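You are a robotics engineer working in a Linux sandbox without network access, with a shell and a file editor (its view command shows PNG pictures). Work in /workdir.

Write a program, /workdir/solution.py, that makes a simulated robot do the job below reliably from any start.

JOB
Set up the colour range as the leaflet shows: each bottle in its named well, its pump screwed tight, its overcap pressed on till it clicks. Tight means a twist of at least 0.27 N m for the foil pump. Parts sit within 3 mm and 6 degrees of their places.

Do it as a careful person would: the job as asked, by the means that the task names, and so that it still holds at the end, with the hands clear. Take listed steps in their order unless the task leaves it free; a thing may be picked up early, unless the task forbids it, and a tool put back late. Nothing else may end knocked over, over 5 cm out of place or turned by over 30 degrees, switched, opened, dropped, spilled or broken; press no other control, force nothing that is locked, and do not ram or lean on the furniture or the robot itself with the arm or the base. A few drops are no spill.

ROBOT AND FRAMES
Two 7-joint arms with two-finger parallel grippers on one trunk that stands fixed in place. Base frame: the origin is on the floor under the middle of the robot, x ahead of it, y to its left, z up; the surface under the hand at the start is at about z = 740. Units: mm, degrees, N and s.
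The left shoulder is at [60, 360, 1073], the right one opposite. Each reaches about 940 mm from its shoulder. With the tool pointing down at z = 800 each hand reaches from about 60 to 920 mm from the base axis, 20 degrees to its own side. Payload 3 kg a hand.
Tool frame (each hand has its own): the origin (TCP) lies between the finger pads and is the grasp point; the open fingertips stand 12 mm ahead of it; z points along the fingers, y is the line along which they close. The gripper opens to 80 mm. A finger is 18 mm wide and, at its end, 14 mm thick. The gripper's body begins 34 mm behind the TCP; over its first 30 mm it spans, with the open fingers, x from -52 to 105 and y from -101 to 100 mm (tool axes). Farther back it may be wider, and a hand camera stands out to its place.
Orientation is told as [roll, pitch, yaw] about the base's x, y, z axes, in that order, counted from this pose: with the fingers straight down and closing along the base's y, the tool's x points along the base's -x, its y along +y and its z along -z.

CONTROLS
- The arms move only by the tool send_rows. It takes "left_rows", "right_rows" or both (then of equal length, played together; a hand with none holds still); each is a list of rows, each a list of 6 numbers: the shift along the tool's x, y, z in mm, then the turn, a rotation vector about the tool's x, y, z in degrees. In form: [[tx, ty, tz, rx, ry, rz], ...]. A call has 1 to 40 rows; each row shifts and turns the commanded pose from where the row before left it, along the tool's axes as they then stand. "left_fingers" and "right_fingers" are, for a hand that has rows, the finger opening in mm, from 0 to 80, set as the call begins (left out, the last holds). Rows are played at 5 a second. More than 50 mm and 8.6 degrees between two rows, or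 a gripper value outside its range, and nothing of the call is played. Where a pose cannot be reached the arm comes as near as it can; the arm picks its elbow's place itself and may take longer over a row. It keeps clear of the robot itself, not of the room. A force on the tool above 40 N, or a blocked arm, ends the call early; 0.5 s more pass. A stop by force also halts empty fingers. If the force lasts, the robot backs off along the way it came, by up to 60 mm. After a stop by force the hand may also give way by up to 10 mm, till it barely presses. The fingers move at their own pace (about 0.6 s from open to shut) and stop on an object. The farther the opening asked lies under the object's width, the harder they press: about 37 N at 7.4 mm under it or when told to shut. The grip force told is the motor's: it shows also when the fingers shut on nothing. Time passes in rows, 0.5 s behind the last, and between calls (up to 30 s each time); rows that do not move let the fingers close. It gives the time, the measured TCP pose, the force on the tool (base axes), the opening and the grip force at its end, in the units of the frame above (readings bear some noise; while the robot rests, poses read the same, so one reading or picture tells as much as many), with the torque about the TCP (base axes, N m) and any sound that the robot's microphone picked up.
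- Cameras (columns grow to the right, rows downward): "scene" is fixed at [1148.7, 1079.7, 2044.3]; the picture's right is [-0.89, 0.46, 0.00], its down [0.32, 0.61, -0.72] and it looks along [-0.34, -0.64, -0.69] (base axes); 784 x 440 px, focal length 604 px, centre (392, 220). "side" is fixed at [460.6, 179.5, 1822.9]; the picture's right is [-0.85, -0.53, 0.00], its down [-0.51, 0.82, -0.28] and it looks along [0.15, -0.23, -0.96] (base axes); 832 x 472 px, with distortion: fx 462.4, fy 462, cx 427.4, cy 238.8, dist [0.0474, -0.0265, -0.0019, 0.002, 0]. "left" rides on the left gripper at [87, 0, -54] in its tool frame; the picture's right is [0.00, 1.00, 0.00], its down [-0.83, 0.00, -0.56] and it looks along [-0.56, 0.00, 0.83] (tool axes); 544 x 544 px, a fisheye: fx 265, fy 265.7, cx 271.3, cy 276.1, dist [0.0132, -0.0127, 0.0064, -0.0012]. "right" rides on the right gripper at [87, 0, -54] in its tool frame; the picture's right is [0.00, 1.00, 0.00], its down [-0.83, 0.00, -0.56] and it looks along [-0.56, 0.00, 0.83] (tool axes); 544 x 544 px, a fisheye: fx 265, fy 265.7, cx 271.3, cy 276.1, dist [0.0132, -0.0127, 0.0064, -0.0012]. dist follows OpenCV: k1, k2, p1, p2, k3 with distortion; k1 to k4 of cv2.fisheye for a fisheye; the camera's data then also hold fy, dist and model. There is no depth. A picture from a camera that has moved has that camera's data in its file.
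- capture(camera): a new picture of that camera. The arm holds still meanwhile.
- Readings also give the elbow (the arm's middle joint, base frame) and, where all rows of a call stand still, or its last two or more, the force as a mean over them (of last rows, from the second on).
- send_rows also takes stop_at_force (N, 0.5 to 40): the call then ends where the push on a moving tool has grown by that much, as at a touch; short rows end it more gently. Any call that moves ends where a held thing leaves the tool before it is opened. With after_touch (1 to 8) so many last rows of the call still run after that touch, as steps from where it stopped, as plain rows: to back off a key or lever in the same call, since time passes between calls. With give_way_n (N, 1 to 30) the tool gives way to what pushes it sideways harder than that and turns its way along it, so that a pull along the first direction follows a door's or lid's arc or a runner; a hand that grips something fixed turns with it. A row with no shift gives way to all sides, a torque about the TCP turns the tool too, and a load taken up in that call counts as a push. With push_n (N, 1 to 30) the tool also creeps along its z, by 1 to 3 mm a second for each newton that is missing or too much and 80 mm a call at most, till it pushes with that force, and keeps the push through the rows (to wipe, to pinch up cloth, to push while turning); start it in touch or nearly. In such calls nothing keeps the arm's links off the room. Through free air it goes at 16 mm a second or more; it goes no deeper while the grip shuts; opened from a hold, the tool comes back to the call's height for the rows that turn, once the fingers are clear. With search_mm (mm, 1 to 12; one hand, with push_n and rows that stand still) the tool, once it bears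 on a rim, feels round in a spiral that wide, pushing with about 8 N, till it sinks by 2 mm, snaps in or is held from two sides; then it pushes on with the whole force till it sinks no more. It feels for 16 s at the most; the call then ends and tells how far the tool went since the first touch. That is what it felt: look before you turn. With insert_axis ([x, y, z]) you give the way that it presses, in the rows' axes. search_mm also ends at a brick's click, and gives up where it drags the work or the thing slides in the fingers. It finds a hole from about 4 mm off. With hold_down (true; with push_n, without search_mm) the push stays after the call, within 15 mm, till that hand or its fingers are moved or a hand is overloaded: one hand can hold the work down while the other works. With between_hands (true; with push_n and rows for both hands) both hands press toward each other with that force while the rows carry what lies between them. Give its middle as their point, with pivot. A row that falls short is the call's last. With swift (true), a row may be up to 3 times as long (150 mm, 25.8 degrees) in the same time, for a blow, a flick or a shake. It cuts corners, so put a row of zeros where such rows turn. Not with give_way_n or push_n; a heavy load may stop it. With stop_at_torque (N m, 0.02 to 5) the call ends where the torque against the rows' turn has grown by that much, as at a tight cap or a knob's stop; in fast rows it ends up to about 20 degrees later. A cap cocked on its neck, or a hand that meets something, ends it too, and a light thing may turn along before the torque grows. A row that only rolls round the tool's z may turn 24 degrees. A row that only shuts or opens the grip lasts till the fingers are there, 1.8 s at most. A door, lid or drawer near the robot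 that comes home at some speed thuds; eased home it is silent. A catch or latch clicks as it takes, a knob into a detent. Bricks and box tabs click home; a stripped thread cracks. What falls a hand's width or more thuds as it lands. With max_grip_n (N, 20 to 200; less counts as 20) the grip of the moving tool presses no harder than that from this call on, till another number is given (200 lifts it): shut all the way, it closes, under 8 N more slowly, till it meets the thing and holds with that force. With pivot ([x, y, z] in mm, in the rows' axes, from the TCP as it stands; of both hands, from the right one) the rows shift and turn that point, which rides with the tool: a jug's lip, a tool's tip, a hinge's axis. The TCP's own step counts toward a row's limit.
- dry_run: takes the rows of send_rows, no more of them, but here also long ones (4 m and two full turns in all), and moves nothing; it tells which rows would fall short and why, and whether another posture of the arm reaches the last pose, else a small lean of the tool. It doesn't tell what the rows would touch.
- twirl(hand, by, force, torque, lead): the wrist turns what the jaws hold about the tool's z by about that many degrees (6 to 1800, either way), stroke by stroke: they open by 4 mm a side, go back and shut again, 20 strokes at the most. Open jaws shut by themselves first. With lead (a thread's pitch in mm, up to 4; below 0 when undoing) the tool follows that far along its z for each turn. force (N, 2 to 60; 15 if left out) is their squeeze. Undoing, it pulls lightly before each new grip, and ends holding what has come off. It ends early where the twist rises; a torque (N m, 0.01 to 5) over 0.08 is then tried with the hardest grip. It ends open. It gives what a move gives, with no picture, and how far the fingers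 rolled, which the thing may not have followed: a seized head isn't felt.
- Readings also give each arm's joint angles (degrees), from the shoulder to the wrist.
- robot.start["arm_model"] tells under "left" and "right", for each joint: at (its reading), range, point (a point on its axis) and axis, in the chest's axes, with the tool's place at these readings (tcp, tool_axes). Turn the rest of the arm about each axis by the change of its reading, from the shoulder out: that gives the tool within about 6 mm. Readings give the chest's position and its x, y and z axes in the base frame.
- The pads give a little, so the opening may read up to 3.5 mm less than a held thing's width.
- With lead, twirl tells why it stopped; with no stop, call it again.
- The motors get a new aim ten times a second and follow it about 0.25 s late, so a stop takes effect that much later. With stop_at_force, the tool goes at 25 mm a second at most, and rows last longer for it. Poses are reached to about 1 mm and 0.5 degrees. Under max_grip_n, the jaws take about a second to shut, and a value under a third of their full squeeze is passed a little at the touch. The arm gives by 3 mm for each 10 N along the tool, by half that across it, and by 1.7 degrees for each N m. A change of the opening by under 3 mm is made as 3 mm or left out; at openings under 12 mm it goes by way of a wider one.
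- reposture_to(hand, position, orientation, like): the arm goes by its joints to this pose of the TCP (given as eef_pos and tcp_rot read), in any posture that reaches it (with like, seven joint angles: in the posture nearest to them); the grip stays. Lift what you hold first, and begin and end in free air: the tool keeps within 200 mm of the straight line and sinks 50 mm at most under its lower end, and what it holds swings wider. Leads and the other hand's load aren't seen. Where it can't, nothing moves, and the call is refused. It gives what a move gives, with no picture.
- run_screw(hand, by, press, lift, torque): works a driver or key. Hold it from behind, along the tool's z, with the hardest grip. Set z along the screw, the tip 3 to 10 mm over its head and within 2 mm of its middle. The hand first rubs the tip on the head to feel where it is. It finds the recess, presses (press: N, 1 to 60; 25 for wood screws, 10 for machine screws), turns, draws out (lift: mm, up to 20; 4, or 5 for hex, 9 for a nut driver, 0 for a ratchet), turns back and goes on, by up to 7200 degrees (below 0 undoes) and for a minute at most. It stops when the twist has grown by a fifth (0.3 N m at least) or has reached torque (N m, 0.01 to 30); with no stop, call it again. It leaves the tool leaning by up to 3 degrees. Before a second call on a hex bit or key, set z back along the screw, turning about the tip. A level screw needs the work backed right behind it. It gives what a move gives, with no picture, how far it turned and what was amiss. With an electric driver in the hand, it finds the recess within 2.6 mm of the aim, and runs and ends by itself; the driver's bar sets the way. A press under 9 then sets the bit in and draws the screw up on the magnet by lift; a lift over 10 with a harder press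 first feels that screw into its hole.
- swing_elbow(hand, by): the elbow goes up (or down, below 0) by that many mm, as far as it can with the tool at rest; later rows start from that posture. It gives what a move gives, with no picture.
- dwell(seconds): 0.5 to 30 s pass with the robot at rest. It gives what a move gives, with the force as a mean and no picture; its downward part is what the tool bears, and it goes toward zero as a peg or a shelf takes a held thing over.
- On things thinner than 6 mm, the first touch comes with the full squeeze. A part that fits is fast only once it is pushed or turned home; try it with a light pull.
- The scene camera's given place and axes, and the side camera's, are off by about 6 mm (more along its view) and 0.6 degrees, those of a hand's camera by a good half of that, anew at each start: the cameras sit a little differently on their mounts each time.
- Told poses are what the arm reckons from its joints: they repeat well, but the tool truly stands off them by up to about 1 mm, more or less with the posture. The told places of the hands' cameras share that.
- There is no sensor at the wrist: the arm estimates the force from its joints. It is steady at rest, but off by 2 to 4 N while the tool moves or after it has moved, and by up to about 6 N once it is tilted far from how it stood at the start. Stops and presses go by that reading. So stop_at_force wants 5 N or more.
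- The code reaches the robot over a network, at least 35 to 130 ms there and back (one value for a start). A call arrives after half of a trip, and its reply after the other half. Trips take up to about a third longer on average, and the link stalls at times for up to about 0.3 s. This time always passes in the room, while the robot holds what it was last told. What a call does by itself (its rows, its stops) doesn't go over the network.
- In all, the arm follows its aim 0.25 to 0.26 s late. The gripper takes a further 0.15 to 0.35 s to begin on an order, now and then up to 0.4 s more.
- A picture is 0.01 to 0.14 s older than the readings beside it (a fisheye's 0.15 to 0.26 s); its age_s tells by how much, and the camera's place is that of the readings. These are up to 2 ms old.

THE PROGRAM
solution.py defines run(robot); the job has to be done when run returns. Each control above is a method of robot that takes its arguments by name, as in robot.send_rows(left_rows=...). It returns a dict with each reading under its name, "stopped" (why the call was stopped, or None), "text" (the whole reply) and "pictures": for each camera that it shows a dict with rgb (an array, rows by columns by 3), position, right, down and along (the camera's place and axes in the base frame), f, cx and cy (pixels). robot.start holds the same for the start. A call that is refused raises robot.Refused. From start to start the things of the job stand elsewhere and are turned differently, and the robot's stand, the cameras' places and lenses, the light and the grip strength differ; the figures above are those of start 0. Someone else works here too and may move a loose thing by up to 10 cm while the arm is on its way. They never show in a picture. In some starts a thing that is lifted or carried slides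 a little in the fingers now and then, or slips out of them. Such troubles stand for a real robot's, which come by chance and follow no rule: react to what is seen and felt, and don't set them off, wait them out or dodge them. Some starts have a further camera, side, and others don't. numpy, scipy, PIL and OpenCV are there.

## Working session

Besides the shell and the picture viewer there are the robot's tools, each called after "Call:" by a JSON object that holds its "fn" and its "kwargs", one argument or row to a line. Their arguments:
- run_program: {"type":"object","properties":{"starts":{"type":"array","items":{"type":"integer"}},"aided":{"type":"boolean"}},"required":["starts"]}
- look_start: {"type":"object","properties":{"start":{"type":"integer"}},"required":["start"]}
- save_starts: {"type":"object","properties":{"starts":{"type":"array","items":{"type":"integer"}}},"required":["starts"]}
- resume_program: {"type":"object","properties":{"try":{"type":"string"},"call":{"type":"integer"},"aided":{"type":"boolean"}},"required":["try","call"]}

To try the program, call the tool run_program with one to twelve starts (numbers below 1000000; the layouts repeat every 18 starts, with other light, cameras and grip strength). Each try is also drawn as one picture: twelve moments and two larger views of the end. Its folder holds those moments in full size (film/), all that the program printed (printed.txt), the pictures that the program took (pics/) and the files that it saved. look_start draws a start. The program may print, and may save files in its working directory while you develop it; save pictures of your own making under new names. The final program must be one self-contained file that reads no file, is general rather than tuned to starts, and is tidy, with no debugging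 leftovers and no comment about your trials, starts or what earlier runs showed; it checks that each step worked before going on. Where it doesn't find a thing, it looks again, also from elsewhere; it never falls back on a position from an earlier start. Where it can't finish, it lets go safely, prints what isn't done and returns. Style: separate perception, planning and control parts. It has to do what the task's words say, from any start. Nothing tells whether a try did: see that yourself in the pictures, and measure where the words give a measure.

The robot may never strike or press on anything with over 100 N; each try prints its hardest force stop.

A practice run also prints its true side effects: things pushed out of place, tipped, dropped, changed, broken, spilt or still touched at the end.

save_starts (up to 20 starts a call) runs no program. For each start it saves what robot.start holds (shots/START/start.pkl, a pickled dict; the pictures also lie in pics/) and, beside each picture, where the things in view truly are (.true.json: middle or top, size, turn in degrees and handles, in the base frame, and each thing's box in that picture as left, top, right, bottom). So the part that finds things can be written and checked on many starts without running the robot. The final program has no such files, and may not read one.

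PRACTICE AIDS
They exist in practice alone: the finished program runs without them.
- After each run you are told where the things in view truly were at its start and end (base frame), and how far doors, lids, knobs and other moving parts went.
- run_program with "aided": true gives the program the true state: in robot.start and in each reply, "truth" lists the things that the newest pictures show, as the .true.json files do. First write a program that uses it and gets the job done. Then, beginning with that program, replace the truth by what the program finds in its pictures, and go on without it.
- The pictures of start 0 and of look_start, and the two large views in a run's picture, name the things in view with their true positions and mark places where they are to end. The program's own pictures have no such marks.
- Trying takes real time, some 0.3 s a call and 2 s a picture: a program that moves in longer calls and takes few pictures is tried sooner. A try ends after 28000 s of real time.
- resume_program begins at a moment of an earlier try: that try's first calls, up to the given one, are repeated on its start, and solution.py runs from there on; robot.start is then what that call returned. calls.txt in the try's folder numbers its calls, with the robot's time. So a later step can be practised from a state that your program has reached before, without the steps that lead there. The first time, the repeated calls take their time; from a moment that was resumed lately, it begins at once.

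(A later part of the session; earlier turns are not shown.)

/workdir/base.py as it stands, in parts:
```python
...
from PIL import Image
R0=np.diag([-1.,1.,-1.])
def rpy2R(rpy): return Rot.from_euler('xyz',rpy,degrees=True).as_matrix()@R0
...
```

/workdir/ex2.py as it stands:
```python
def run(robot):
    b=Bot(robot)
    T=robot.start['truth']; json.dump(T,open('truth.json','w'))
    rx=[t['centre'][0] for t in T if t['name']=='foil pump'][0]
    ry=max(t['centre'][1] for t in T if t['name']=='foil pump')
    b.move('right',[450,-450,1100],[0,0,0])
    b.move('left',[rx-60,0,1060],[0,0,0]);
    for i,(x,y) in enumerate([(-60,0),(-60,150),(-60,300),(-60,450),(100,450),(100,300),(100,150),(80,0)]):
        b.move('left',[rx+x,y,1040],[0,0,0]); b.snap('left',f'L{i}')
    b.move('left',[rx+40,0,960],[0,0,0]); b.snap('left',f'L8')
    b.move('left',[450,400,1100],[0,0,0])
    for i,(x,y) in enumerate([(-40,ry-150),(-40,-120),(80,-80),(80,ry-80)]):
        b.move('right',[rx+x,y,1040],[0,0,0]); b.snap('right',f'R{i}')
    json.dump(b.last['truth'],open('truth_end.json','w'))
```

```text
truly, parts that move: first foil pump head slides from 0 (shut) to 5 (open) mm: -0 at the start, -0 to -0 on the way, -0 at the end; fifth foil pump head slides from 0 (shut) to 5 (open) mm: -0 at the start, -0 to -0 on the way, -0 at the end; fourth foil pump head slides from 0 (shut) to 5 (open) mm: -0 at the start, -0 to -0 on the way, -0 at the end; third foil pump head slides from 0 (shut) to 5 (open) mm: -0 at the start, -0 to -0 on the way, -0 at the end
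e
 left t 4.1 p [476.7, -0.9, 1060.5] r [0.1, 0.0, 0.0] F [1.5, 0.3, 0.2] T [-0.08, 0.07, -0.01] w 80.0 g 0.0 q [20.3, 1.3, 20.7, 118.6, -0.6, 60.2, 41.3] stop None
 left t 4.8 p [477.4, -0.1, 1040.4] r [0.0, 0.0, 0.0] F [2.2, -0.5, -0.4] T [-0.05, 0.07, -0.05] w 80.0 g 0.0 q [20.3, 2.5, 20.7, 120.3, -1.1, 57.3, 41.6] stop None
 left t 6.4 p [476.6, 150.1, 1039.1] r [-0.2, 0.0, 0.0] F [3.0, -1.2, 0.5] T [0.03, 0.26, -0.08] w 80.0 g 0.0 q [13.8, -12.0, 12.5, 136.8, 3.4, 54.9, 24.1] stop None
 left t 8.7 p [477.5, 299.4, 1040.7] r [0.0, 0.0, 0.0] F [2.8, -1.6, 1.4] T [0.09, 0.35, 0.05] w 80.0 g 0.1 q [6.6, -19.7, 1.6, 144.3, 0.6, 55.4, 7.8] stop None
 left t 10.3 p [477.7, 450.6, 1040.0] r [-0.2, 0.0, -0.1] F [2.3, -2.0, -0.8] T [0.16, 0.27, -0.17] w 80.0 g 0.2 q [-1.6, -18.9, -10.4, 143.4, -3.8, 55.3, -9.3] stop None
 left t 12.6 p [635.1, 451.6, 1041.1] r [0.4, 0.1, 0.0] F [1.9, -0.4, -0.8] T [0.01, 0.08, -0.16] w 80.0 g 0.1 q [0.2, 7.6, -9.5, 113.5, 1.0, 59.0, -9.7] stop None
 left t 14.9 p [638.0, 300.7, 1039.1] r [-0.2, -0.1, 0.2] F [0.6, -1.8, 0.8] T [0.25, 0.04, -0.08] w 80.0 g 0.0 q [8.4, 7.3, -2.7, 114.2, 0.6, 58.4, 5.6] stop None
 left t 16.5 p [637.1, 149.1, 1039.8] r [0.3, 0.0, -0.1] F [2.7, -0.7, -0.5] T [0.03, 0.11, -0.17] w 80.0 g 0.1 q [16.9, 13.0, 3.5, 106.3, -1.2, 60.9, 20.8] stop None
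 left t 18.2 p [616.7, -0.3, 1039.9] r [-0.1, -0.1, -0.1] F [3.0, -0.2, -0.8] T [-0.06, 0.37, -0.02] w 80.0 g 0.1 q [25.9, 21.6, 8.1, 94.0, -3.3, 64.5, 34.8] stop None
 left t 20.1 p [577.9, -0.3, 960.7] r [-0.2, 0.0, 0.0] F [2.4, 0.2, 0.0] T [-0.03, 0.13, -0.09] w 80.0 g 0.0 q [26.9, 21.0, 8.6, 107.2, -3.7, 52.0, 37.2] stop None
 left t 22.9 p [449.1, 399.0, 1101.1] r [-0.4, -0.1, -0.1] F [3.3, -1.0, 0.1] T [-0.03, 0.11, -0.24] w 80.0 g 0.0 q [8.1, -29.8, -12.4, 143.1, -6.3, 66.2, -0.3] stop None
 right t 24.8 p [496.1, -376.8, 1040.4] r [0.0, -0.1, 0.1] F [-0.2, 0.4, 1.4] T [-0.07, -0.02, -0.05] w 80.0 g 0.0 q [7.5, -17.3, -9.4, 142.0, -3.4, 55.0, 0.4] stop None
 right t 27.5 p [499.2, -120.7, 1039.7] r [0.1, 0.3, -0.1] F [-0.1, 1.7, -1.9] T [-0.21, 0.11, -0.02] w 80.0 g 0.0 q [19.5, -6.0, 8.9, 130.3, 1.3, 55.8, 27.7] stop None
 right t 29.6 p [616.2, -78.8, 1041.5] r [-0.2, -0.1, -0.1] F [3.7, 1.2, 0.5] T [-0.15, 0.28, -0.06] w 80.0 g 0.0 q [19.2, 14.5, 8.4, 104.0, -2.7, 61.7, 28.7] stop None
 right t 32.3 p [618.0, -306.0, 1038.4] r [-0.1, -0.2, 0.0] F [2.4, 1.4, 0.6] T [-0.13, 0.15, 0.03] w 80.0 g 0.1 q [6.0, 4.0, -0.4, 118.7, -0.1, 57.2, 5.6] stop None

start 5: the program ran to its end; ended at 32 s after 29 calls; force stops 0; side effects: none; picture: runs/003_start5/film.png
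truly, at the start (base frame, mm): display bottle middle [539.0, -77.0, 812.0], turned -141.0 degrees; display bottle middle [712.0, 226.0, 812.0], turned 142.0 degrees; display bottle middle [593.0, 27.0, 812.0], turned -15.0 degrees; display bottle middle [875.0, 298.0, 758.0], turned 86.0 degrees; display bottle middle [710.0, 316.0, 812.0], turned 37.0 degrees; foil pump middle [587.0, -226.0, 829.0], turned -90.0 degrees; pump overcap middle [591.0, 365.0, 761.0], turned -131.0 degrees; foil pump middle [587.0, -276.0, 829.0], turned -90.0 degrees; pump overcap middle [506.0, 244.0, 761.0], turned 17.0 degrees; foil pump middle [587.0, -326.0, 829.0], turned -90.0 degrees; pump overcap middle [642.0, 246.0, 761.0], turned 82.0 degrees; foil pump middle [587.0, -376.0, 829.0], turned -90.0 degrees; pump overcap middle [508.0, 145.0, 761.0], turned 124.0 degrees; foil pump middle [587.0, -426.0, 829.0], turned -90.0 degrees; pump overcap middle [691.0, 402.0, 761.0], turned -140.0 degrees; first foil pump head middle [587.0, -226.0, 901.0], slid to -0.0 (shut 0.0, open 5.0)
truly, at the end (base frame, mm): display bottle middle [539.0, -77.0, 812.0], turned -141.0 degrees; display bottle middle [712.0, 226.0, 812.0], turned 142.0 degrees; display bottle middle [593.0, 27.0, 812.0], turned -15.0 degrees; display bottle middle [875.0, 298.0, 758.0], turned 86.0 degrees; display bottle middle [710.0, 316.0, 812.0], turned 37.0 degrees; foil pump middle [587.0, -226.0, 829.0], turned -90.0 degrees; pump overcap middle [591.0, 365.0, 761.0], turned -131.0 degrees; foil pump middle [587.0, -276.0, 829.0], turned -90.0 degrees; pump overcap middle [506.0, 244.0, 761.0], turned 17.0 degrees; foil pump middle [587.0, -326.0, 829.0], turned -90.0 degrees; pump overcap middle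 [642.0, 246.0, 761.0], turned 82.0 degrees; foil pump middle [587.0, -376.0, 829.0], turned -90.0 degrees; pump overcap middle [508.0, 145.0, 761.0], turned 124.0 degrees; foil pump middle [587.0, -426.0, 829.0], turned -90.0 degrees; pump overcap middle [691.0, 402.0, 761.0], turned -140.0 degrees; third foil pump head middle [587.0, -326.0, 901.0], slid to -0.0 (shut 0.0, open 5.0)
truly, parts that move: first foil pump head slides from 0 (shut) to 5 (open) mm: -0 at the start, -0 to -0 on the way, -0 at the end; fifth foil pump head slides from 0 (shut) to 5 (open) mm: -0 at the start, -0 to -0 on the way, -0 at the end; fourth foil pump head slides from 0 (shut) to 5 (open) mm: -0 at the start, -0 to -0 on the way, -0 at the end; third foil pump head slides from 0 (shut) to 5 (open) mm: -0 at the start, -0 to -0 on the way, -0 at the end
6, 141.7, -6.8, 65.9, -7.3] stop None
 left t 4.5 p [527.0, 0.4, 1059.9] r [0.0, -0.1, 0.1] F [0.8, 1.4, 0.3] T [-0.17, 0.07, 0.03] w 80.0 g 0.0 q [16.4, 8.2, 22.2, 110.6, -3.5, 61.9, 40.1] stop None
 left t 6.0 p [526.6, 0.3, 1040.0] r [0.0, -0.1, 0.1] F [-0.5, 1.6, 0.2] T [-0.25, -0.05, 0.18] w 80.0 g 0.0 q [16.5, 9.3, 22.1, 112.2, -4.1, 59.2, 40.5] stop None
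 left t 8.3 p [528.1, 148.7, 1040.3] r [-0.1, 0.4, -0.1] F [1.0, 0.9, 1.6] T [-0.09, 0.11, 0.2] w 80.0 g 0.2 q [8.5, -3.8, 15.5, 127.7, 1.5, 56.3, 23.0] stop None
 left t 9.8 p [526.8, 299.9, 1040.3] r [-0.1, -0.2, -0.3] F [2.0, 0.7, 2.0] T [-0.1, 0.22, 0.11] w 80.0 g 0.1 q [1.4, -11.2, 5.8, 136.1, 1.4, 54.9, 5.9] stop None
 left t 11.4 p [526.6, 450.1, 1040.4] r [0.1, -0.2, 0.1] F [0.1, 0.0, 0.8] T [0.04, -0.03, 0.07] w 80.0 g 0.0 q [-6.2, -10.4, -4.6, 135.2, -1.1, 55.0, -10.1] stop None
 left t 13.7 p [686.9, 451.9, 1039.1] r [0.2, 0.3, 0.1] F [2.3, -0.7, 0.7] T [-0.05, 0.19, 0.14] w 80.0 g 0.1 q [-5.2, 16.5, -3.4, 101.3, 0.9, 62.5, -8.8] stop None
 left t 15.3 p [686.5, 299.5, 1040.5] r [0.0, 0.0, 0.3] F [1.2, 0.4, 0.0] T [-0.02, 0.14, 0.09] w 80.0 g 0.0 q [4.1, 15.5, 1.6, 102.6, -0.5, 61.9, 6.1] stop None
 left t 16.9 p [686.8, 150.1, 1040.3] r [-0.1, 0.0, -0.1] F [0.3, 1.2, 0.4] T [-0.21, 0.12, 0.08] w 80.0 g 0.1 q [13.3, 21.2, 6.1, 94.4, -2.4, 64.4, 19.8] stop None
 left t 18.6 p [666.8, -0.7, 1040.4] r [0.1, 0.0, -0.2] F [1.3, 0.8, 0.5] T [-0.13, 0.08, 0.12] w 80.0 g 0.0 q [23.7, 30.2, 9.2, 80.6, -5.0, 69.6, 33.2] stop None
 left t 19.7 p [626.8, 0.4, 960.0] r [0.0, -0.2, -0.2] F [2.1, 2.5, 0.6] T [-0.33, 0.24, 0.0] w 80.0 g 0.1 q [24.3, 27.8, 9.4, 96.8, -5.3, 55.7, 35.5] stop None
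 left t 23.4 p [450.2, 398.4, 1099.0] r [-0.2, 0.4, 0.2] F [-0.1, 0.8, 2.2] T [-0.15, 0.06, 0.08] w 80.0 g 0.0 q [3.2, -28.8, -8.0, 142.9, -4.0, 66.1, -1.9] stop None
 right t 24.8 p [547.6, -375.5, 1039.7] r [-0.1, 0.2, 0.0] F [-0.3, -1.0, 1.1] T [0.15, 0.18, 0.1] w 80.0 g 0.1 q [7.3, -8.0, -8.9, 132.6, -1.6, 55.5, -0.6] stop None
 right t 27.5 p [546.8, -121.6, 1040.9] r [0.0, 0.0, 0.0] F [0.7, -0.8, 1.3] T [0.04, 0.18, 0.09] w 80.0 g 0.1 q [19.4, 0.8, 6.8, 122.1, -0.1, 57.0, 26.2] stop None
 right t 28.9 p [667.3, -80.7, 1040.6] r [0.0, 0.0, 0.1] F [0.2, -0.4, 1.4] T [0.19, 0.1, 0.15] w 80.0 g 0.2 q [19.5, 22.7, 6.2, 92.1, -2.6, 65.4, 26.2] stop None
 right t 31.6 p [666.4, -303.6, 1039.1] r [0.0, -0.1, 0.1] F [0.8, 0.0, 1.6] T [0.01, 0.09, 0.06] w 80.0 g 0.0 q [5.7, 12.0, -0.4, 107.8, 0.1, 60.1, 5.2] stop None

start 6: the program ran to its end; ended at 30 s after 29 calls; force stops 0; side effects: none; picture: runs/003_start6/film.png
truly, at the start (base frame, mm): display bottle middle [808.0, 220.0, 812.0], turned -35.0 degrees; display bottle middle [511.0, 307.0, 812.0], turned -9.0 degrees; display bottle middle [688.0, 244.0, 812.0], turned -45.0 degrees; display bottle middle [569.0, 241.0, 812.0], turned 156.0 degrees; display bottle middle [790.0, 77.0, 812.0], turned -113.0 degrees; foil pump middle [587.0, -276.0, 829.0], turned -90.0 degrees; pump overcap middle [622.0, 272.0, 761.0], turned -156.0 degrees; foil pump middle [587.0, -326.0, 829.0], turned -90.0 degrees; pump overcap middle [514.0, 171.0, 761.0], turned -116.0 degrees; foil pump middle [587.0, -376.0, 829.0], turned -90.0 degrees; pump overcap middle [658.0, 182.0, 761.0], turned 151.0 degrees; foil pump middle [587.0, -426.0, 829.0], turned -90.0 degrees; pump overcap middle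 [588.0, -3.0, 761.0], turned 15.0 degrees; foil pump middle [587.0, -476.0, 829.0], turned -90.0 degrees; pump overcap middle [616.0, -94.0, 761.0], turned -163.0 degrees; first foil pump head middle [587.0, -276.0, 901.0], slid to -0.0 (shut 0.0, open 5.0)
truly, at the end (base frame, mm): display bottle middle [808.0, 220.0, 812.0], turned -35.0 degrees; display bottle middle [511.0, 307.0, 812.0], turned -9.0 degrees; display bottle middle [688.0, 244.0, 812.0], turned -45.0 degrees; display bottle middle [569.0, 241.0, 812.0], turned 156.0 degrees; display bottle middle [790.0, 77.0, 812.0], turned -113.0 degrees; foil pump middle [587.0, -276.0, 829.0], turned -90.0 degrees; pump overcap middle [622.0, 272.0, 761.0], turned -156.0 degrees; foil pump middle [587.0, -326.0, 829.0], turned -90.0 degrees; pump overcap middle [514.0, 171.0, 761.0], turned -116.0 degrees; foil pump middle [587.0, -376.0, 829.0], turned -90.0 degrees; pump overcap middle [658.0, 182.0, 761.0], turned 151.0 degrees; foil pump middle [587.0, -426.0, 829.0], turned -90.0 degrees; pump overcap middle [588.0, -3.0, 761.0], turned 15.0 degrees; foil pump middle [587.0, -476.0, 829.0], turned -90.0 degrees; pump overcap middle [616.0, -94.0, 761.0], turned -163.0 degrees; third foil pump head middle [587.0, -376.0, 901.0], slid to -0.0 (shut 0.0, open 5.0)
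truly, parts that move: first foil pump head slides from 0 (shut) to 5 (open) mm: -0 at the start, -0 to -0 on the way, -0 at the end; fourth foil pump head slides from 0 (shut) to 5 (open) mm: -0 at the start, -0 to -0 on the way, -0 at the end; third foil pump head slides from 0 (shut) to 5 (open) mm: -0 at the start, -0 to -0 on the way, -0 at the end
 None
 left t 4.9 p [526.8, 1.0, 1059.7] r [0.0, 0.0, 0.1] F [0.9, 0.0, -1.2] T [-0.07, -0.23, -0.06] w 80.0 g 0.0 q [16.8, 8.2, 21.8, 110.5, -3.5, 61.9, 40.1] stop None
 left t 6.4 p [527.1, -0.8, 1040.6] r [0.0, 0.0, 0.1] F [2.7, 0.3, -0.7] T [0.03, 0.17, 0.07] w 80.0 g 0.1 q [17.0, 9.4, 21.7, 111.9, -4.1, 59.4, 40.6] stop None
 left t 7.9 p [527.5, 150.1, 1040.2] r [-0.2, -0.1, 0.0] F [-0.2, -1.8, -2.1] T [0.29, -0.52, 0.01] w 80.0 g 0.0 q [8.9, -4.3, 15.0, 128.2, 1.5, 55.7, 23.0] stop None
 left t 9.4 p [527.4, 300.6, 1040.6] r [-0.2, -0.1, -0.5] F [-0.5, -1.0, -2.1] T [0.14, -0.34, 0.09] w 80.0 g 0.1 q [1.8, -11.1, 5.2, 135.8, 1.5, 55.1, 5.6] stop None
 left t 11.8 p [527.3, 448.2, 1040.7] r [0.5, 0.0, 0.3] F [-0.2, 0.4, -0.6] T [0.0, -0.18, 0.09] w 80.0 g 0.0 q [-5.8, -10.4, -4.6, 135.1, -1.7, 55.1, -9.1] stop None
 left t 14.1 p [685.8, 450.5, 1040.3] r [-0.2, 0.2, -0.2] F [0.4, -1.2, -2.8] T [0.18, -0.17, 0.03] w 80.0 g 0.1 q [-5.0, 16.1, -3.6, 101.7, 1.4, 62.4, -9.3] stop None
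 left t 15.6 p [688.0, 300.6, 1038.8] r [0.1, 0.1, 0.1] F [0.7, 0.5, -2.7] T [-0.09, -0.09, 0.07] w 80.0 g 0.0 q [4.3, 15.9, 1.3, 102.3, -0.5, 62.0, 5.9] stop None
 left t 17.2 p [687.3, 150.3, 1040.0] r [0.1, 0.1, 0.1] F [0.5, 1.4, -1.5] T [-0.21, -0.08, -0.09] w 80.0 g 0.2 q [13.6, 21.4, 5.7, 94.1, -2.4, 64.7, 20.1] stop None
 left t 18.7 p [666.5, -0.2, 1039.8] r [0.1, -0.1, 0.1] F [0.0, -0.2, -3.0] T [-0.13, -0.23, -0.03] w 80.0 g 0.1 q [24.0, 30.2, 8.9, 80.8, -4.9, 69.3, 33.4] stop None
 left t 20.0 p [627.8, -0.2, 960.1] r [-0.2, -0.3, 0.0] F [1.0, -0.4, -2.0] T [0.02, 0.0, -0.06] w 80.0 g 0.0 q [24.5, 27.9, 9.1, 96.6, -5.1, 55.5, 35.5] stop None
 left t 23.0 p [450.8, 400.0, 1100.9] r [-0.2, -0.1, -0.1] F [0.5, -1.2, -2.4] T [0.18, -0.24, 0.01] w 80.0 g 0.1 q [3.4, -29.1, -8.4, 142.9, -4.2, 65.9, -2.3] stop None
 right t 24.1 p [547.8, -425.7, 1040.6] r [0.0, 0.1, 0.0] F [-0.9, -1.4, 0.3] T [0.09, -0.25, 0.01] w 80.0 g 0.1 q [7.4, -7.6, -14.8, 131.8, -2.3, 55.7, -5.9] stop None
 right t 26.4 p [545.8, -119.4, 1038.9] r [0.0, 0.0, 0.0] F [-0.3, -0.3, 0.1] T [0.07, -0.2, 0.15] w 80.0 g 0.0 q [21.8, 0.9, 4.6, 122.4, -0.1, 56.7, 26.4] stop None
 right t 27.7 p [667.9, -81.1, 1040.1] r [0.0, 0.1, 0.0] F [-1.4, -1.8, 0.4] T [0.24, -0.22, 0.18] w 80.0 g 0.1 q [21.2, 22.8, 4.0, 91.9, -1.7, 65.4, 25.6] stop None
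 right t 29.8 p [666.9, -356.1, 1040.9] r [0.2, -0.1, 0.1] F [0.9, 0.1, 0.3] T [-0.17, 0.03, -0.04] w 80.0 g 0.1 q [4.4, 11.6, -4.4, 108.1, 1.3, 60.2, -0.6] stop None

start 7: the program ran to its end; ended at 32 s after 29 calls; force stops 0; side effects: none; picture: runs/003_start7/film.png
truly, at the start (base frame, mm): display bottle middle [478.0, 131.0, 812.0], turned -11.0 degrees; display bottle middle [699.0, 346.0, 812.0], turned -84.0 degrees; display bottle middle [504.0, 276.0, 812.0], turned 12.0 degrees; display bottle middle [481.0, 68.0, 812.0], turned -154.0 degrees; display bottle middle [547.0, 397.0, 812.0], turned 66.0 degrees; foil pump middle [487.0, -226.0, 829.0], turned -90.0 degrees; pump overcap middle [425.0, 87.0, 761.0], turned 25.0 degrees; foil pump middle [487.0, -276.0, 829.0], turned -90.0 degrees; pump overcap middle [691.0, 135.0, 761.0], turned -172.0 degrees; foil pump middle [487.0, -326.0, 829.0], turned -90.0 degrees; pump overcap middle [645.0, 197.0, 761.0], turned -85.0 degrees; foil pump middle [487.0, -376.0, 829.0], turned -90.0 degrees; pump overcap middle [447.0, 9.0, 761.0], turned -64.0 degrees; foil pump middle [487.0, -426.0, 829.0], turned -90.0 degrees; pump overcap middle [474.0, -117.0, 761.0], turned 27.0 degrees; second foil pump head middle [487.0, -276.0, 901.0], slid to -0.0 (shut 0.0, open 5.0)
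truly, at the end (base frame, mm): display bottle middle [478.0, 131.0, 812.0], turned -11.0 degrees; display bottle middle [699.0, 346.0, 812.0], turned -84.0 degrees; display bottle middle [504.0, 276.0, 812.0], turned 12.0 degrees; display bottle middle [481.0, 68.0, 812.0], turned -154.0 degrees; display bottle middle [547.0, 397.0, 812.0], turned 66.0 degrees; foil pump middle [487.0, -226.0, 829.0], turned -90.0 degrees; pump overcap middle [425.0, 87.0, 761.0], turned 25.0 degrees; foil pump middle [487.0, -276.0, 829.0], turned -90.0 degrees; pump overcap middle [691.0, 135.0, 761.0], turned -172.0 degrees; foil pump middle [487.0, -326.0, 829.0], turned -90.0 degrees; pump overcap middle [645.0, 197.0, 761.0], turned -85.0 degrees; foil pump middle [487.0, -376.0, 829.0], turned -90.0 degrees; pump overcap middle [447.0, 9.0, 761.0], turned -64.0 degrees; foil pump middle [487.0, -426.0, 829.0], turned -90.0 degrees; pump overcap middle [474.0, -117.0, 761.0], turned 27.0 degrees; third foil pump head middle [487.0, -326.0, 901.0], slid to -0.0 (shut 0.0, open 5.0)
truly, parts that move: second foil pump head slides from 0 (shut) to 5 (open) mm: -0 at the start, -0 to -0 on the way, -0 at the end; fifth foil pump head slides from 0 (shut) to 5 (open) mm: -0 at the start, -0 to -0 on the way, -0 at the end; fourth foil pump head slides from 0 (shut) to 5 (open) mm: -0 at the start, -0 to -0 on the way, -0 at the end; first foil pump head slides from 0 (shut) to 5 (open) mm: -0 at the start, -0 to -0 on the way, -0 at the end; third foil pump head slides from 0 (shut) to 5 (open) mm: -0 at the start, -0 to -0 on the way, -0 at the end
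 stop None
 left t 4.7 p [427.1, 0.3, 1060.1] r [0.0, 0.0, 0.0] F [0.3, 0.8, 1.2] T [-0.19, 0.03, 0.22] w 80.0 g 0.0 q [20.3, -5.4, 23.6, 126.1, 2.6, 58.9, 42.5] stop None
 left t 6.2 p [426.3, -0.6, 1040.6] r [0.0, 0.0, 0.0] F [1.9, 1.6, 1.0] T [0.05, 0.05, 0.26] w 80.0 g 0.0 q [20.4, -4.1, 23.9, 127.7, 2.0, 56.1, 43.1] stop None
 left t 7.7 p [427.8, 150.1, 1039.4] r [-0.2, 0.0, 0.0] F [1.0, -0.3, 1.1] T [0.2, -0.08, 0.07] w 80.0 g 0.0 q [15.5, -20.0, 13.7, 144.3, 5.9, 55.1, 25.0] stop None
 left t 9.3 p [426.2, 300.5, 1040.6] r [-0.2, 0.0, -0.1] F [0.1, -1.4, 1.2] T [0.34, -0.07, -0.05] w 80.0 g 0.0 q [7.9, -29.5, 1.2, 152.7, 1.0, 56.8, 8.3] stop None
 left t 11.6 p [427.3, 448.9, 1041.0] r [0.5, -0.1, -0.1] F [-0.6, 1.4, -0.4] T [0.05, -0.2, -0.07] w 80.0 g 0.2 q [-1.7, -28.7, -11.4, 151.5, -7.0, 56.8, -8.0] stop None
 left t 13.9 p [585.9, 452.5, 1040.8] r [0.0, -0.2, 0.0] F [1.3, 1.7, 1.5] T [-0.07, -0.08, 0.04] w 80.0 g 0.0 q [1.5, -0.6, -11.5, 124.0, -0.1, 56.5, -9.9] stop None
 left t 16.2 p [588.0, 300.4, 1039.4] r [-0.1, 0.2, 0.2] F [0.7, 1.2, 0.5] T [-0.15, 0.04, 0.03] w 80.0 g 0.0 q [9.2, -0.7, -2.8, 124.3, 0.2, 56.6, 6.5] stop None
 left t 18.6 p [587.4, 148.8, 1039.8] r [-0.1, 0.2, 0.2] F [1.2, 0.2, 1.2] T [0.02, 0.07, 0.15] w 80.0 g 0.1 q [16.9, 5.3, 5.0, 116.7, -0.3, 58.2, 22.2] stop None
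 left t 20.9 p [566.2, 0.9, 1040.2] r [0.0, -0.2, -0.2] F [1.3, 1.8, 1.3] T [-0.12, 0.03, 0.02] w 80.0 g 0.2 q [25.4, 14.2, 10.9, 104.9, -3.2, 61.0, 37.2] stop None
 left t 22.8 p [527.2, -0.9, 959.6] r [0.2, 0.1, -0.1] F [1.7, 1.6, 1.1] T [-0.18, 0.08, 0.07] w 80.0 g 0.0 q [26.7, 14.9, 11.5, 116.6, -4.0, 49.0, 40.4] stop None
 left t 25.5 p [449.2, 399.5, 1099.4] r [-0.1, 0.0, -0.2] F [1.7, -0.1, 1.2] T [0.03, 0.05, 0.01] w 80.0 g 0.0 q [7.7, -29.7, -12.2, 143.2, -6.5, 66.0, -0.4] stop None
 right t 26.7 p [447.0, -375.2, 1039.8] r [0.0, -0.1, -0.1] F [-0.5, 1.5, 0.4] T [-0.13, -0.12, 0.12] w 80.0 g 0.1 q [0.0, -26.2, -2.1, 150.2, -1.2, 55.9, -1.2] stop None
 right t 28.7 p [446.7, -120.9, 1040.2] r [-0.1, -0.1, -0.1] F [-2.5, -0.5, 0.0] T [0.05, -0.32, 0.1] w 80.0 g 0.1 q [12.4, -14.6, 18.8, 138.7, 5.4, 55.2, 27.6] stop None
 right t 30.0 p [567.8, -80.2, 1039.6] r [0.0, 0.0, 0.0] F [-1.1, 0.6, 1.6] T [-0.06, -0.14, 0.03] w 80.0 g 0.0 q [10.8, 7.6, 18.7, 114.2, -2.8, 58.7, 30.8] stop None
 right t 32.0 p [567.3, -306.0, 1039.7] r [0.2, 0.0, 0.0] F [-0.7, 1.0, -0.2] T [-0.02, -0.01, 0.09] w 80.0 g 0.1 q [-1.1, -4.4, 7.0, 128.6, 0.9, 55.7, 5.3] stop None

start 8: the program ran to its end; ended at 28 s after 29 calls; force stops 0; side effects: none; picture: runs/003_start8/film.png
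truly, at the start (base frame, mm): display bottle middle [460.0, 188.0, 812.0], turned -165.0 degrees; display bottle middle [689.0, 338.0, 812.0], turned 135.0 degrees; display bottle middle [669.0, 234.0, 812.0], turned -140.0 degrees; display bottle middle [451.0, 457.0, 812.0], turned 45.0 degrees; display bottle middle [500.0, 94.0, 812.0], turned 37.0 degrees; foil pump middle [487.0, -176.0, 829.0], turned -90.0 degrees; pump overcap middle [433.0, 264.0, 761.0], turned -161.0 degrees; foil pump middle [487.0, -226.0, 829.0], turned -90.0 degrees; pump overcap middle [589.0, 350.0, 761.0], turned -92.0 degrees; foil pump middle [487.0, -276.0, 829.0], turned -90.0 degrees; pump overcap middle [484.0, -3.0, 761.0], turned -74.0 degrees; foil pump middle [487.0, -326.0, 829.0], turned -90.0 degrees; pump overcap middle [681.0, 179.0, 761.0], turned -146.0 degrees; foil pump middle [487.0, -376.0, 829.0], turned -90.0 degrees; pump overcap middle [674.0, 15.0, 761.0], turned -168.0 degrees; first foil pump head middle [487.0, -176.0, 901.0], slid to -0.0 (shut 0.0, open 5.0)
truly, at the end (base frame, mm): display bottle middle [460.0, 188.0, 812.0], turned -165.0 degrees; display bottle middle [689.0, 338.0, 812.0], turned 135.0 degrees; display bottle middle [669.0, 234.0, 812.0], turned -140.0 degrees; display bottle middle [451.0, 457.0, 812.0], turned 45.0 degrees; display bottle middle [500.0, 94.0, 812.0], turned 37.0 degrees; foil pump middle [487.0, -176.0, 829.0], turned -90.0 degrees; pump overcap middle [433.0, 264.0, 761.0], turned -161.0 degrees; foil pump middle [487.0, -226.0, 829.0], turned -90.0 degrees; pump overcap middle [589.0, 350.0, 761.0], turned -92.0 degrees; foil pump middle [487.0, -276.0, 829.0], turned -90.0 degrees; pump overcap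 middle [484.0, -3.0, 761.0], turned -74.0 degrees; foil pump middle [487.0, -326.0, 829.0], turned -90.0 degrees; pump overcap middle [681.0, 179.0, 761.0], turned -146.0 degrees; foil pump middle [487.0, -376.0, 829.0], turned -90.0 degrees; pump overcap middle [674.0, 15.0, 761.0], turned -168.0 degrees; third foil pump head middle [487.0, -276.0, 901.0], slid to -0.0 (shut 0.0, open 5.0)
truly, parts that move: first foil pump head slides from 0 (shut) to 5 (open) mm: -0 at the start, -0 to -0 on the way, -0 at the end; fifth foil pump head slides from 0 (shut) to 5 (open) mm: -0 at the start, -0 to -0 on the way, -0 at the end; fourth foil pump head slides from 0 (shut) to 5 (open) mm: -0 at the start, -0 to -0 on the way, -0 at the end; third foil pump head slides from 0 (shut) to 5 (open) mm: -0 at the start, -0 to -0 on the way, -0 at the end
 5.5 p [426.6, 1.1, 1060.6] r [0.0, 0.0, -0.1] F [-0.8, -0.5, -0.7] T [0.22, -0.16, 0.19] w 80.1 g 0.0 q [10.2, -6.3, 33.4, 126.3, 4.0, 59.0, 41.3] stop None
 left t 7.0 p [426.9, -0.8, 1039.7] r [0.1, 0.0, -0.1] F [0.1, -0.2, -0.5] T [0.2, -0.04, 0.19] w 80.1 g 0.0 q [10.3, -4.4, 33.7, 127.7, 2.9, 56.0, 42.3] stop None
 left t 8.5 p [426.9, 150.1, 1039.9] r [-0.2, -0.1, -0.1] F [-0.3, -0.4, -0.8] T [0.05, -0.03, -0.06] w 80.1 g 0.1 q [7.1, -21.1, 21.9, 144.3, 9.5, 55.7, 22.1] stop None
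 left t 10.1 p [425.9, 300.3, 1040.0] r [-0.1, -0.1, 0.2] F [1.1, -1.3, -0.5] T [0.13, 0.15, -0.09] w 80.1 g 0.1 q [0.5, -29.8, 8.5, 152.7, 5.2, 56.8, 5.3] stop None
 left t 11.8 p [427.2, 450.0, 1040.3] r [0.1, 0.3, 0.2] F [-0.2, -1.9, 0.1] T [0.15, -0.04, -0.02] w 80.1 g 0.1 q [-8.8, -27.9, -4.7, 151.3, -2.9, 56.8, -11.2] stop None
 left t 13.5 p [587.2, 449.0, 1040.1] r [0.2, 0.0, -0.3] F [0.5, -1.2, -1.5] T [0.18, 0.0, -0.01] w 80.1 g 0.1 q [-6.3, -0.4, -3.3, 123.8, -0.2, 56.5, -9.8] stop None
 left t 15.0 p [587.1, 300.5, 1041.2] r [0.1, 0.1, 0.4] F [-0.1, -0.9, -1.4] T [0.15, -0.11, 0.06] w 80.1 g 0.0 q [1.6, -1.0, 4.9, 124.3, -0.1, 56.9, 6.9] stop None
 left t 16.7 p [586.0, 150.1, 1039.7] r [-0.1, -0.1, -0.3] F [0.1, -0.8, -1.2] T [0.32, 0.19, 0.07] w 80.1 g 0.2 q [9.7, 5.0, 12.3, 117.3, -1.1, 57.8, 22.2] stop None
 left t 18.2 p [567.5, 0.5, 1040.2] r [-0.1, -0.1, 0.2] F [-0.1, -0.2, -0.5] T [0.05, -0.06, 0.05] w 80.1 g 0.0 q [19.1, 14.9, 17.7, 104.4, -5.1, 61.4, 38.9] stop None
 left t 19.4 p [526.2, -0.4, 960.4] r [0.1, -0.3, -0.1] F [-0.2, -1.0, 0.1] T [0.23, 0.08, 0.08] w 80.1 g 0.1 q [20.5, 15.0, 17.9, 116.9, -6.4, 48.8, 42.0] stop None
 left t 22.2 p [451.4, 400.1, 1099.6] r [0.0, 0.1, -0.2] F [-0.4, -1.7, -0.5] T [0.3, 0.14, 0.05] w 80.1 g 0.1 q [-1.3, -28.5, -4.0, 142.8, -2.1, 65.7, -4.2] stop None
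 right t 23.6 p [446.0, -325.4, 1039.7] r [-0.2, 0.0, 0.0] F [0.0, -0.4, -0.6] T [0.19, -0.13, 0.16] w 80.1 g 0.1 q [7.5, -26.0, -2.3, 150.1, -1.4, 56.0, 6.3] stop None
 right t 25.5 p [447.4, -120.7, 1040.9] r [-0.1, 0.0, 0.0] F [0.1, -0.3, 0.6] T [0.07, -0.15, 0.11] w 80.1 g 0.0 q [17.2, -14.2, 14.1, 138.6, 4.1, 55.3, 28.5] stop None
 right t 26.8 p [567.6, -80.6, 1040.8] r [0.1, 0.1, 0.0] F [0.4, -0.3, -0.5] T [0.01, -0.04, -0.02] w 80.1 g 0.1 q [15.5, 7.3, 13.7, 114.2, -1.8, 58.8, 30.1] stop None
 right t 28.3 p [567.0, -256.2, 1038.7] r [0.4, -0.1, 0.0] F [1.4, 1.2, 1.3] T [-0.14, 0.34, 0.02] w 80.1 g 0.1 q [6.1, -3.2, 5.3, 127.4, 0.9, 55.6, 10.9] stop None
```

```bash
cd /workdir; python3 - <<'E'
s=open('base.py').read()
s=s.replace("R0=np.diag","def print(*a):\n    with open('log.txt','a') as f: f.write(' '.join(str(x) for x in a)+'\\n')\nR0=np.diag",1)
open('base.py','w').write(s)
E
cat base.py ex2.py > solution.py
```

```text
(no output)
```

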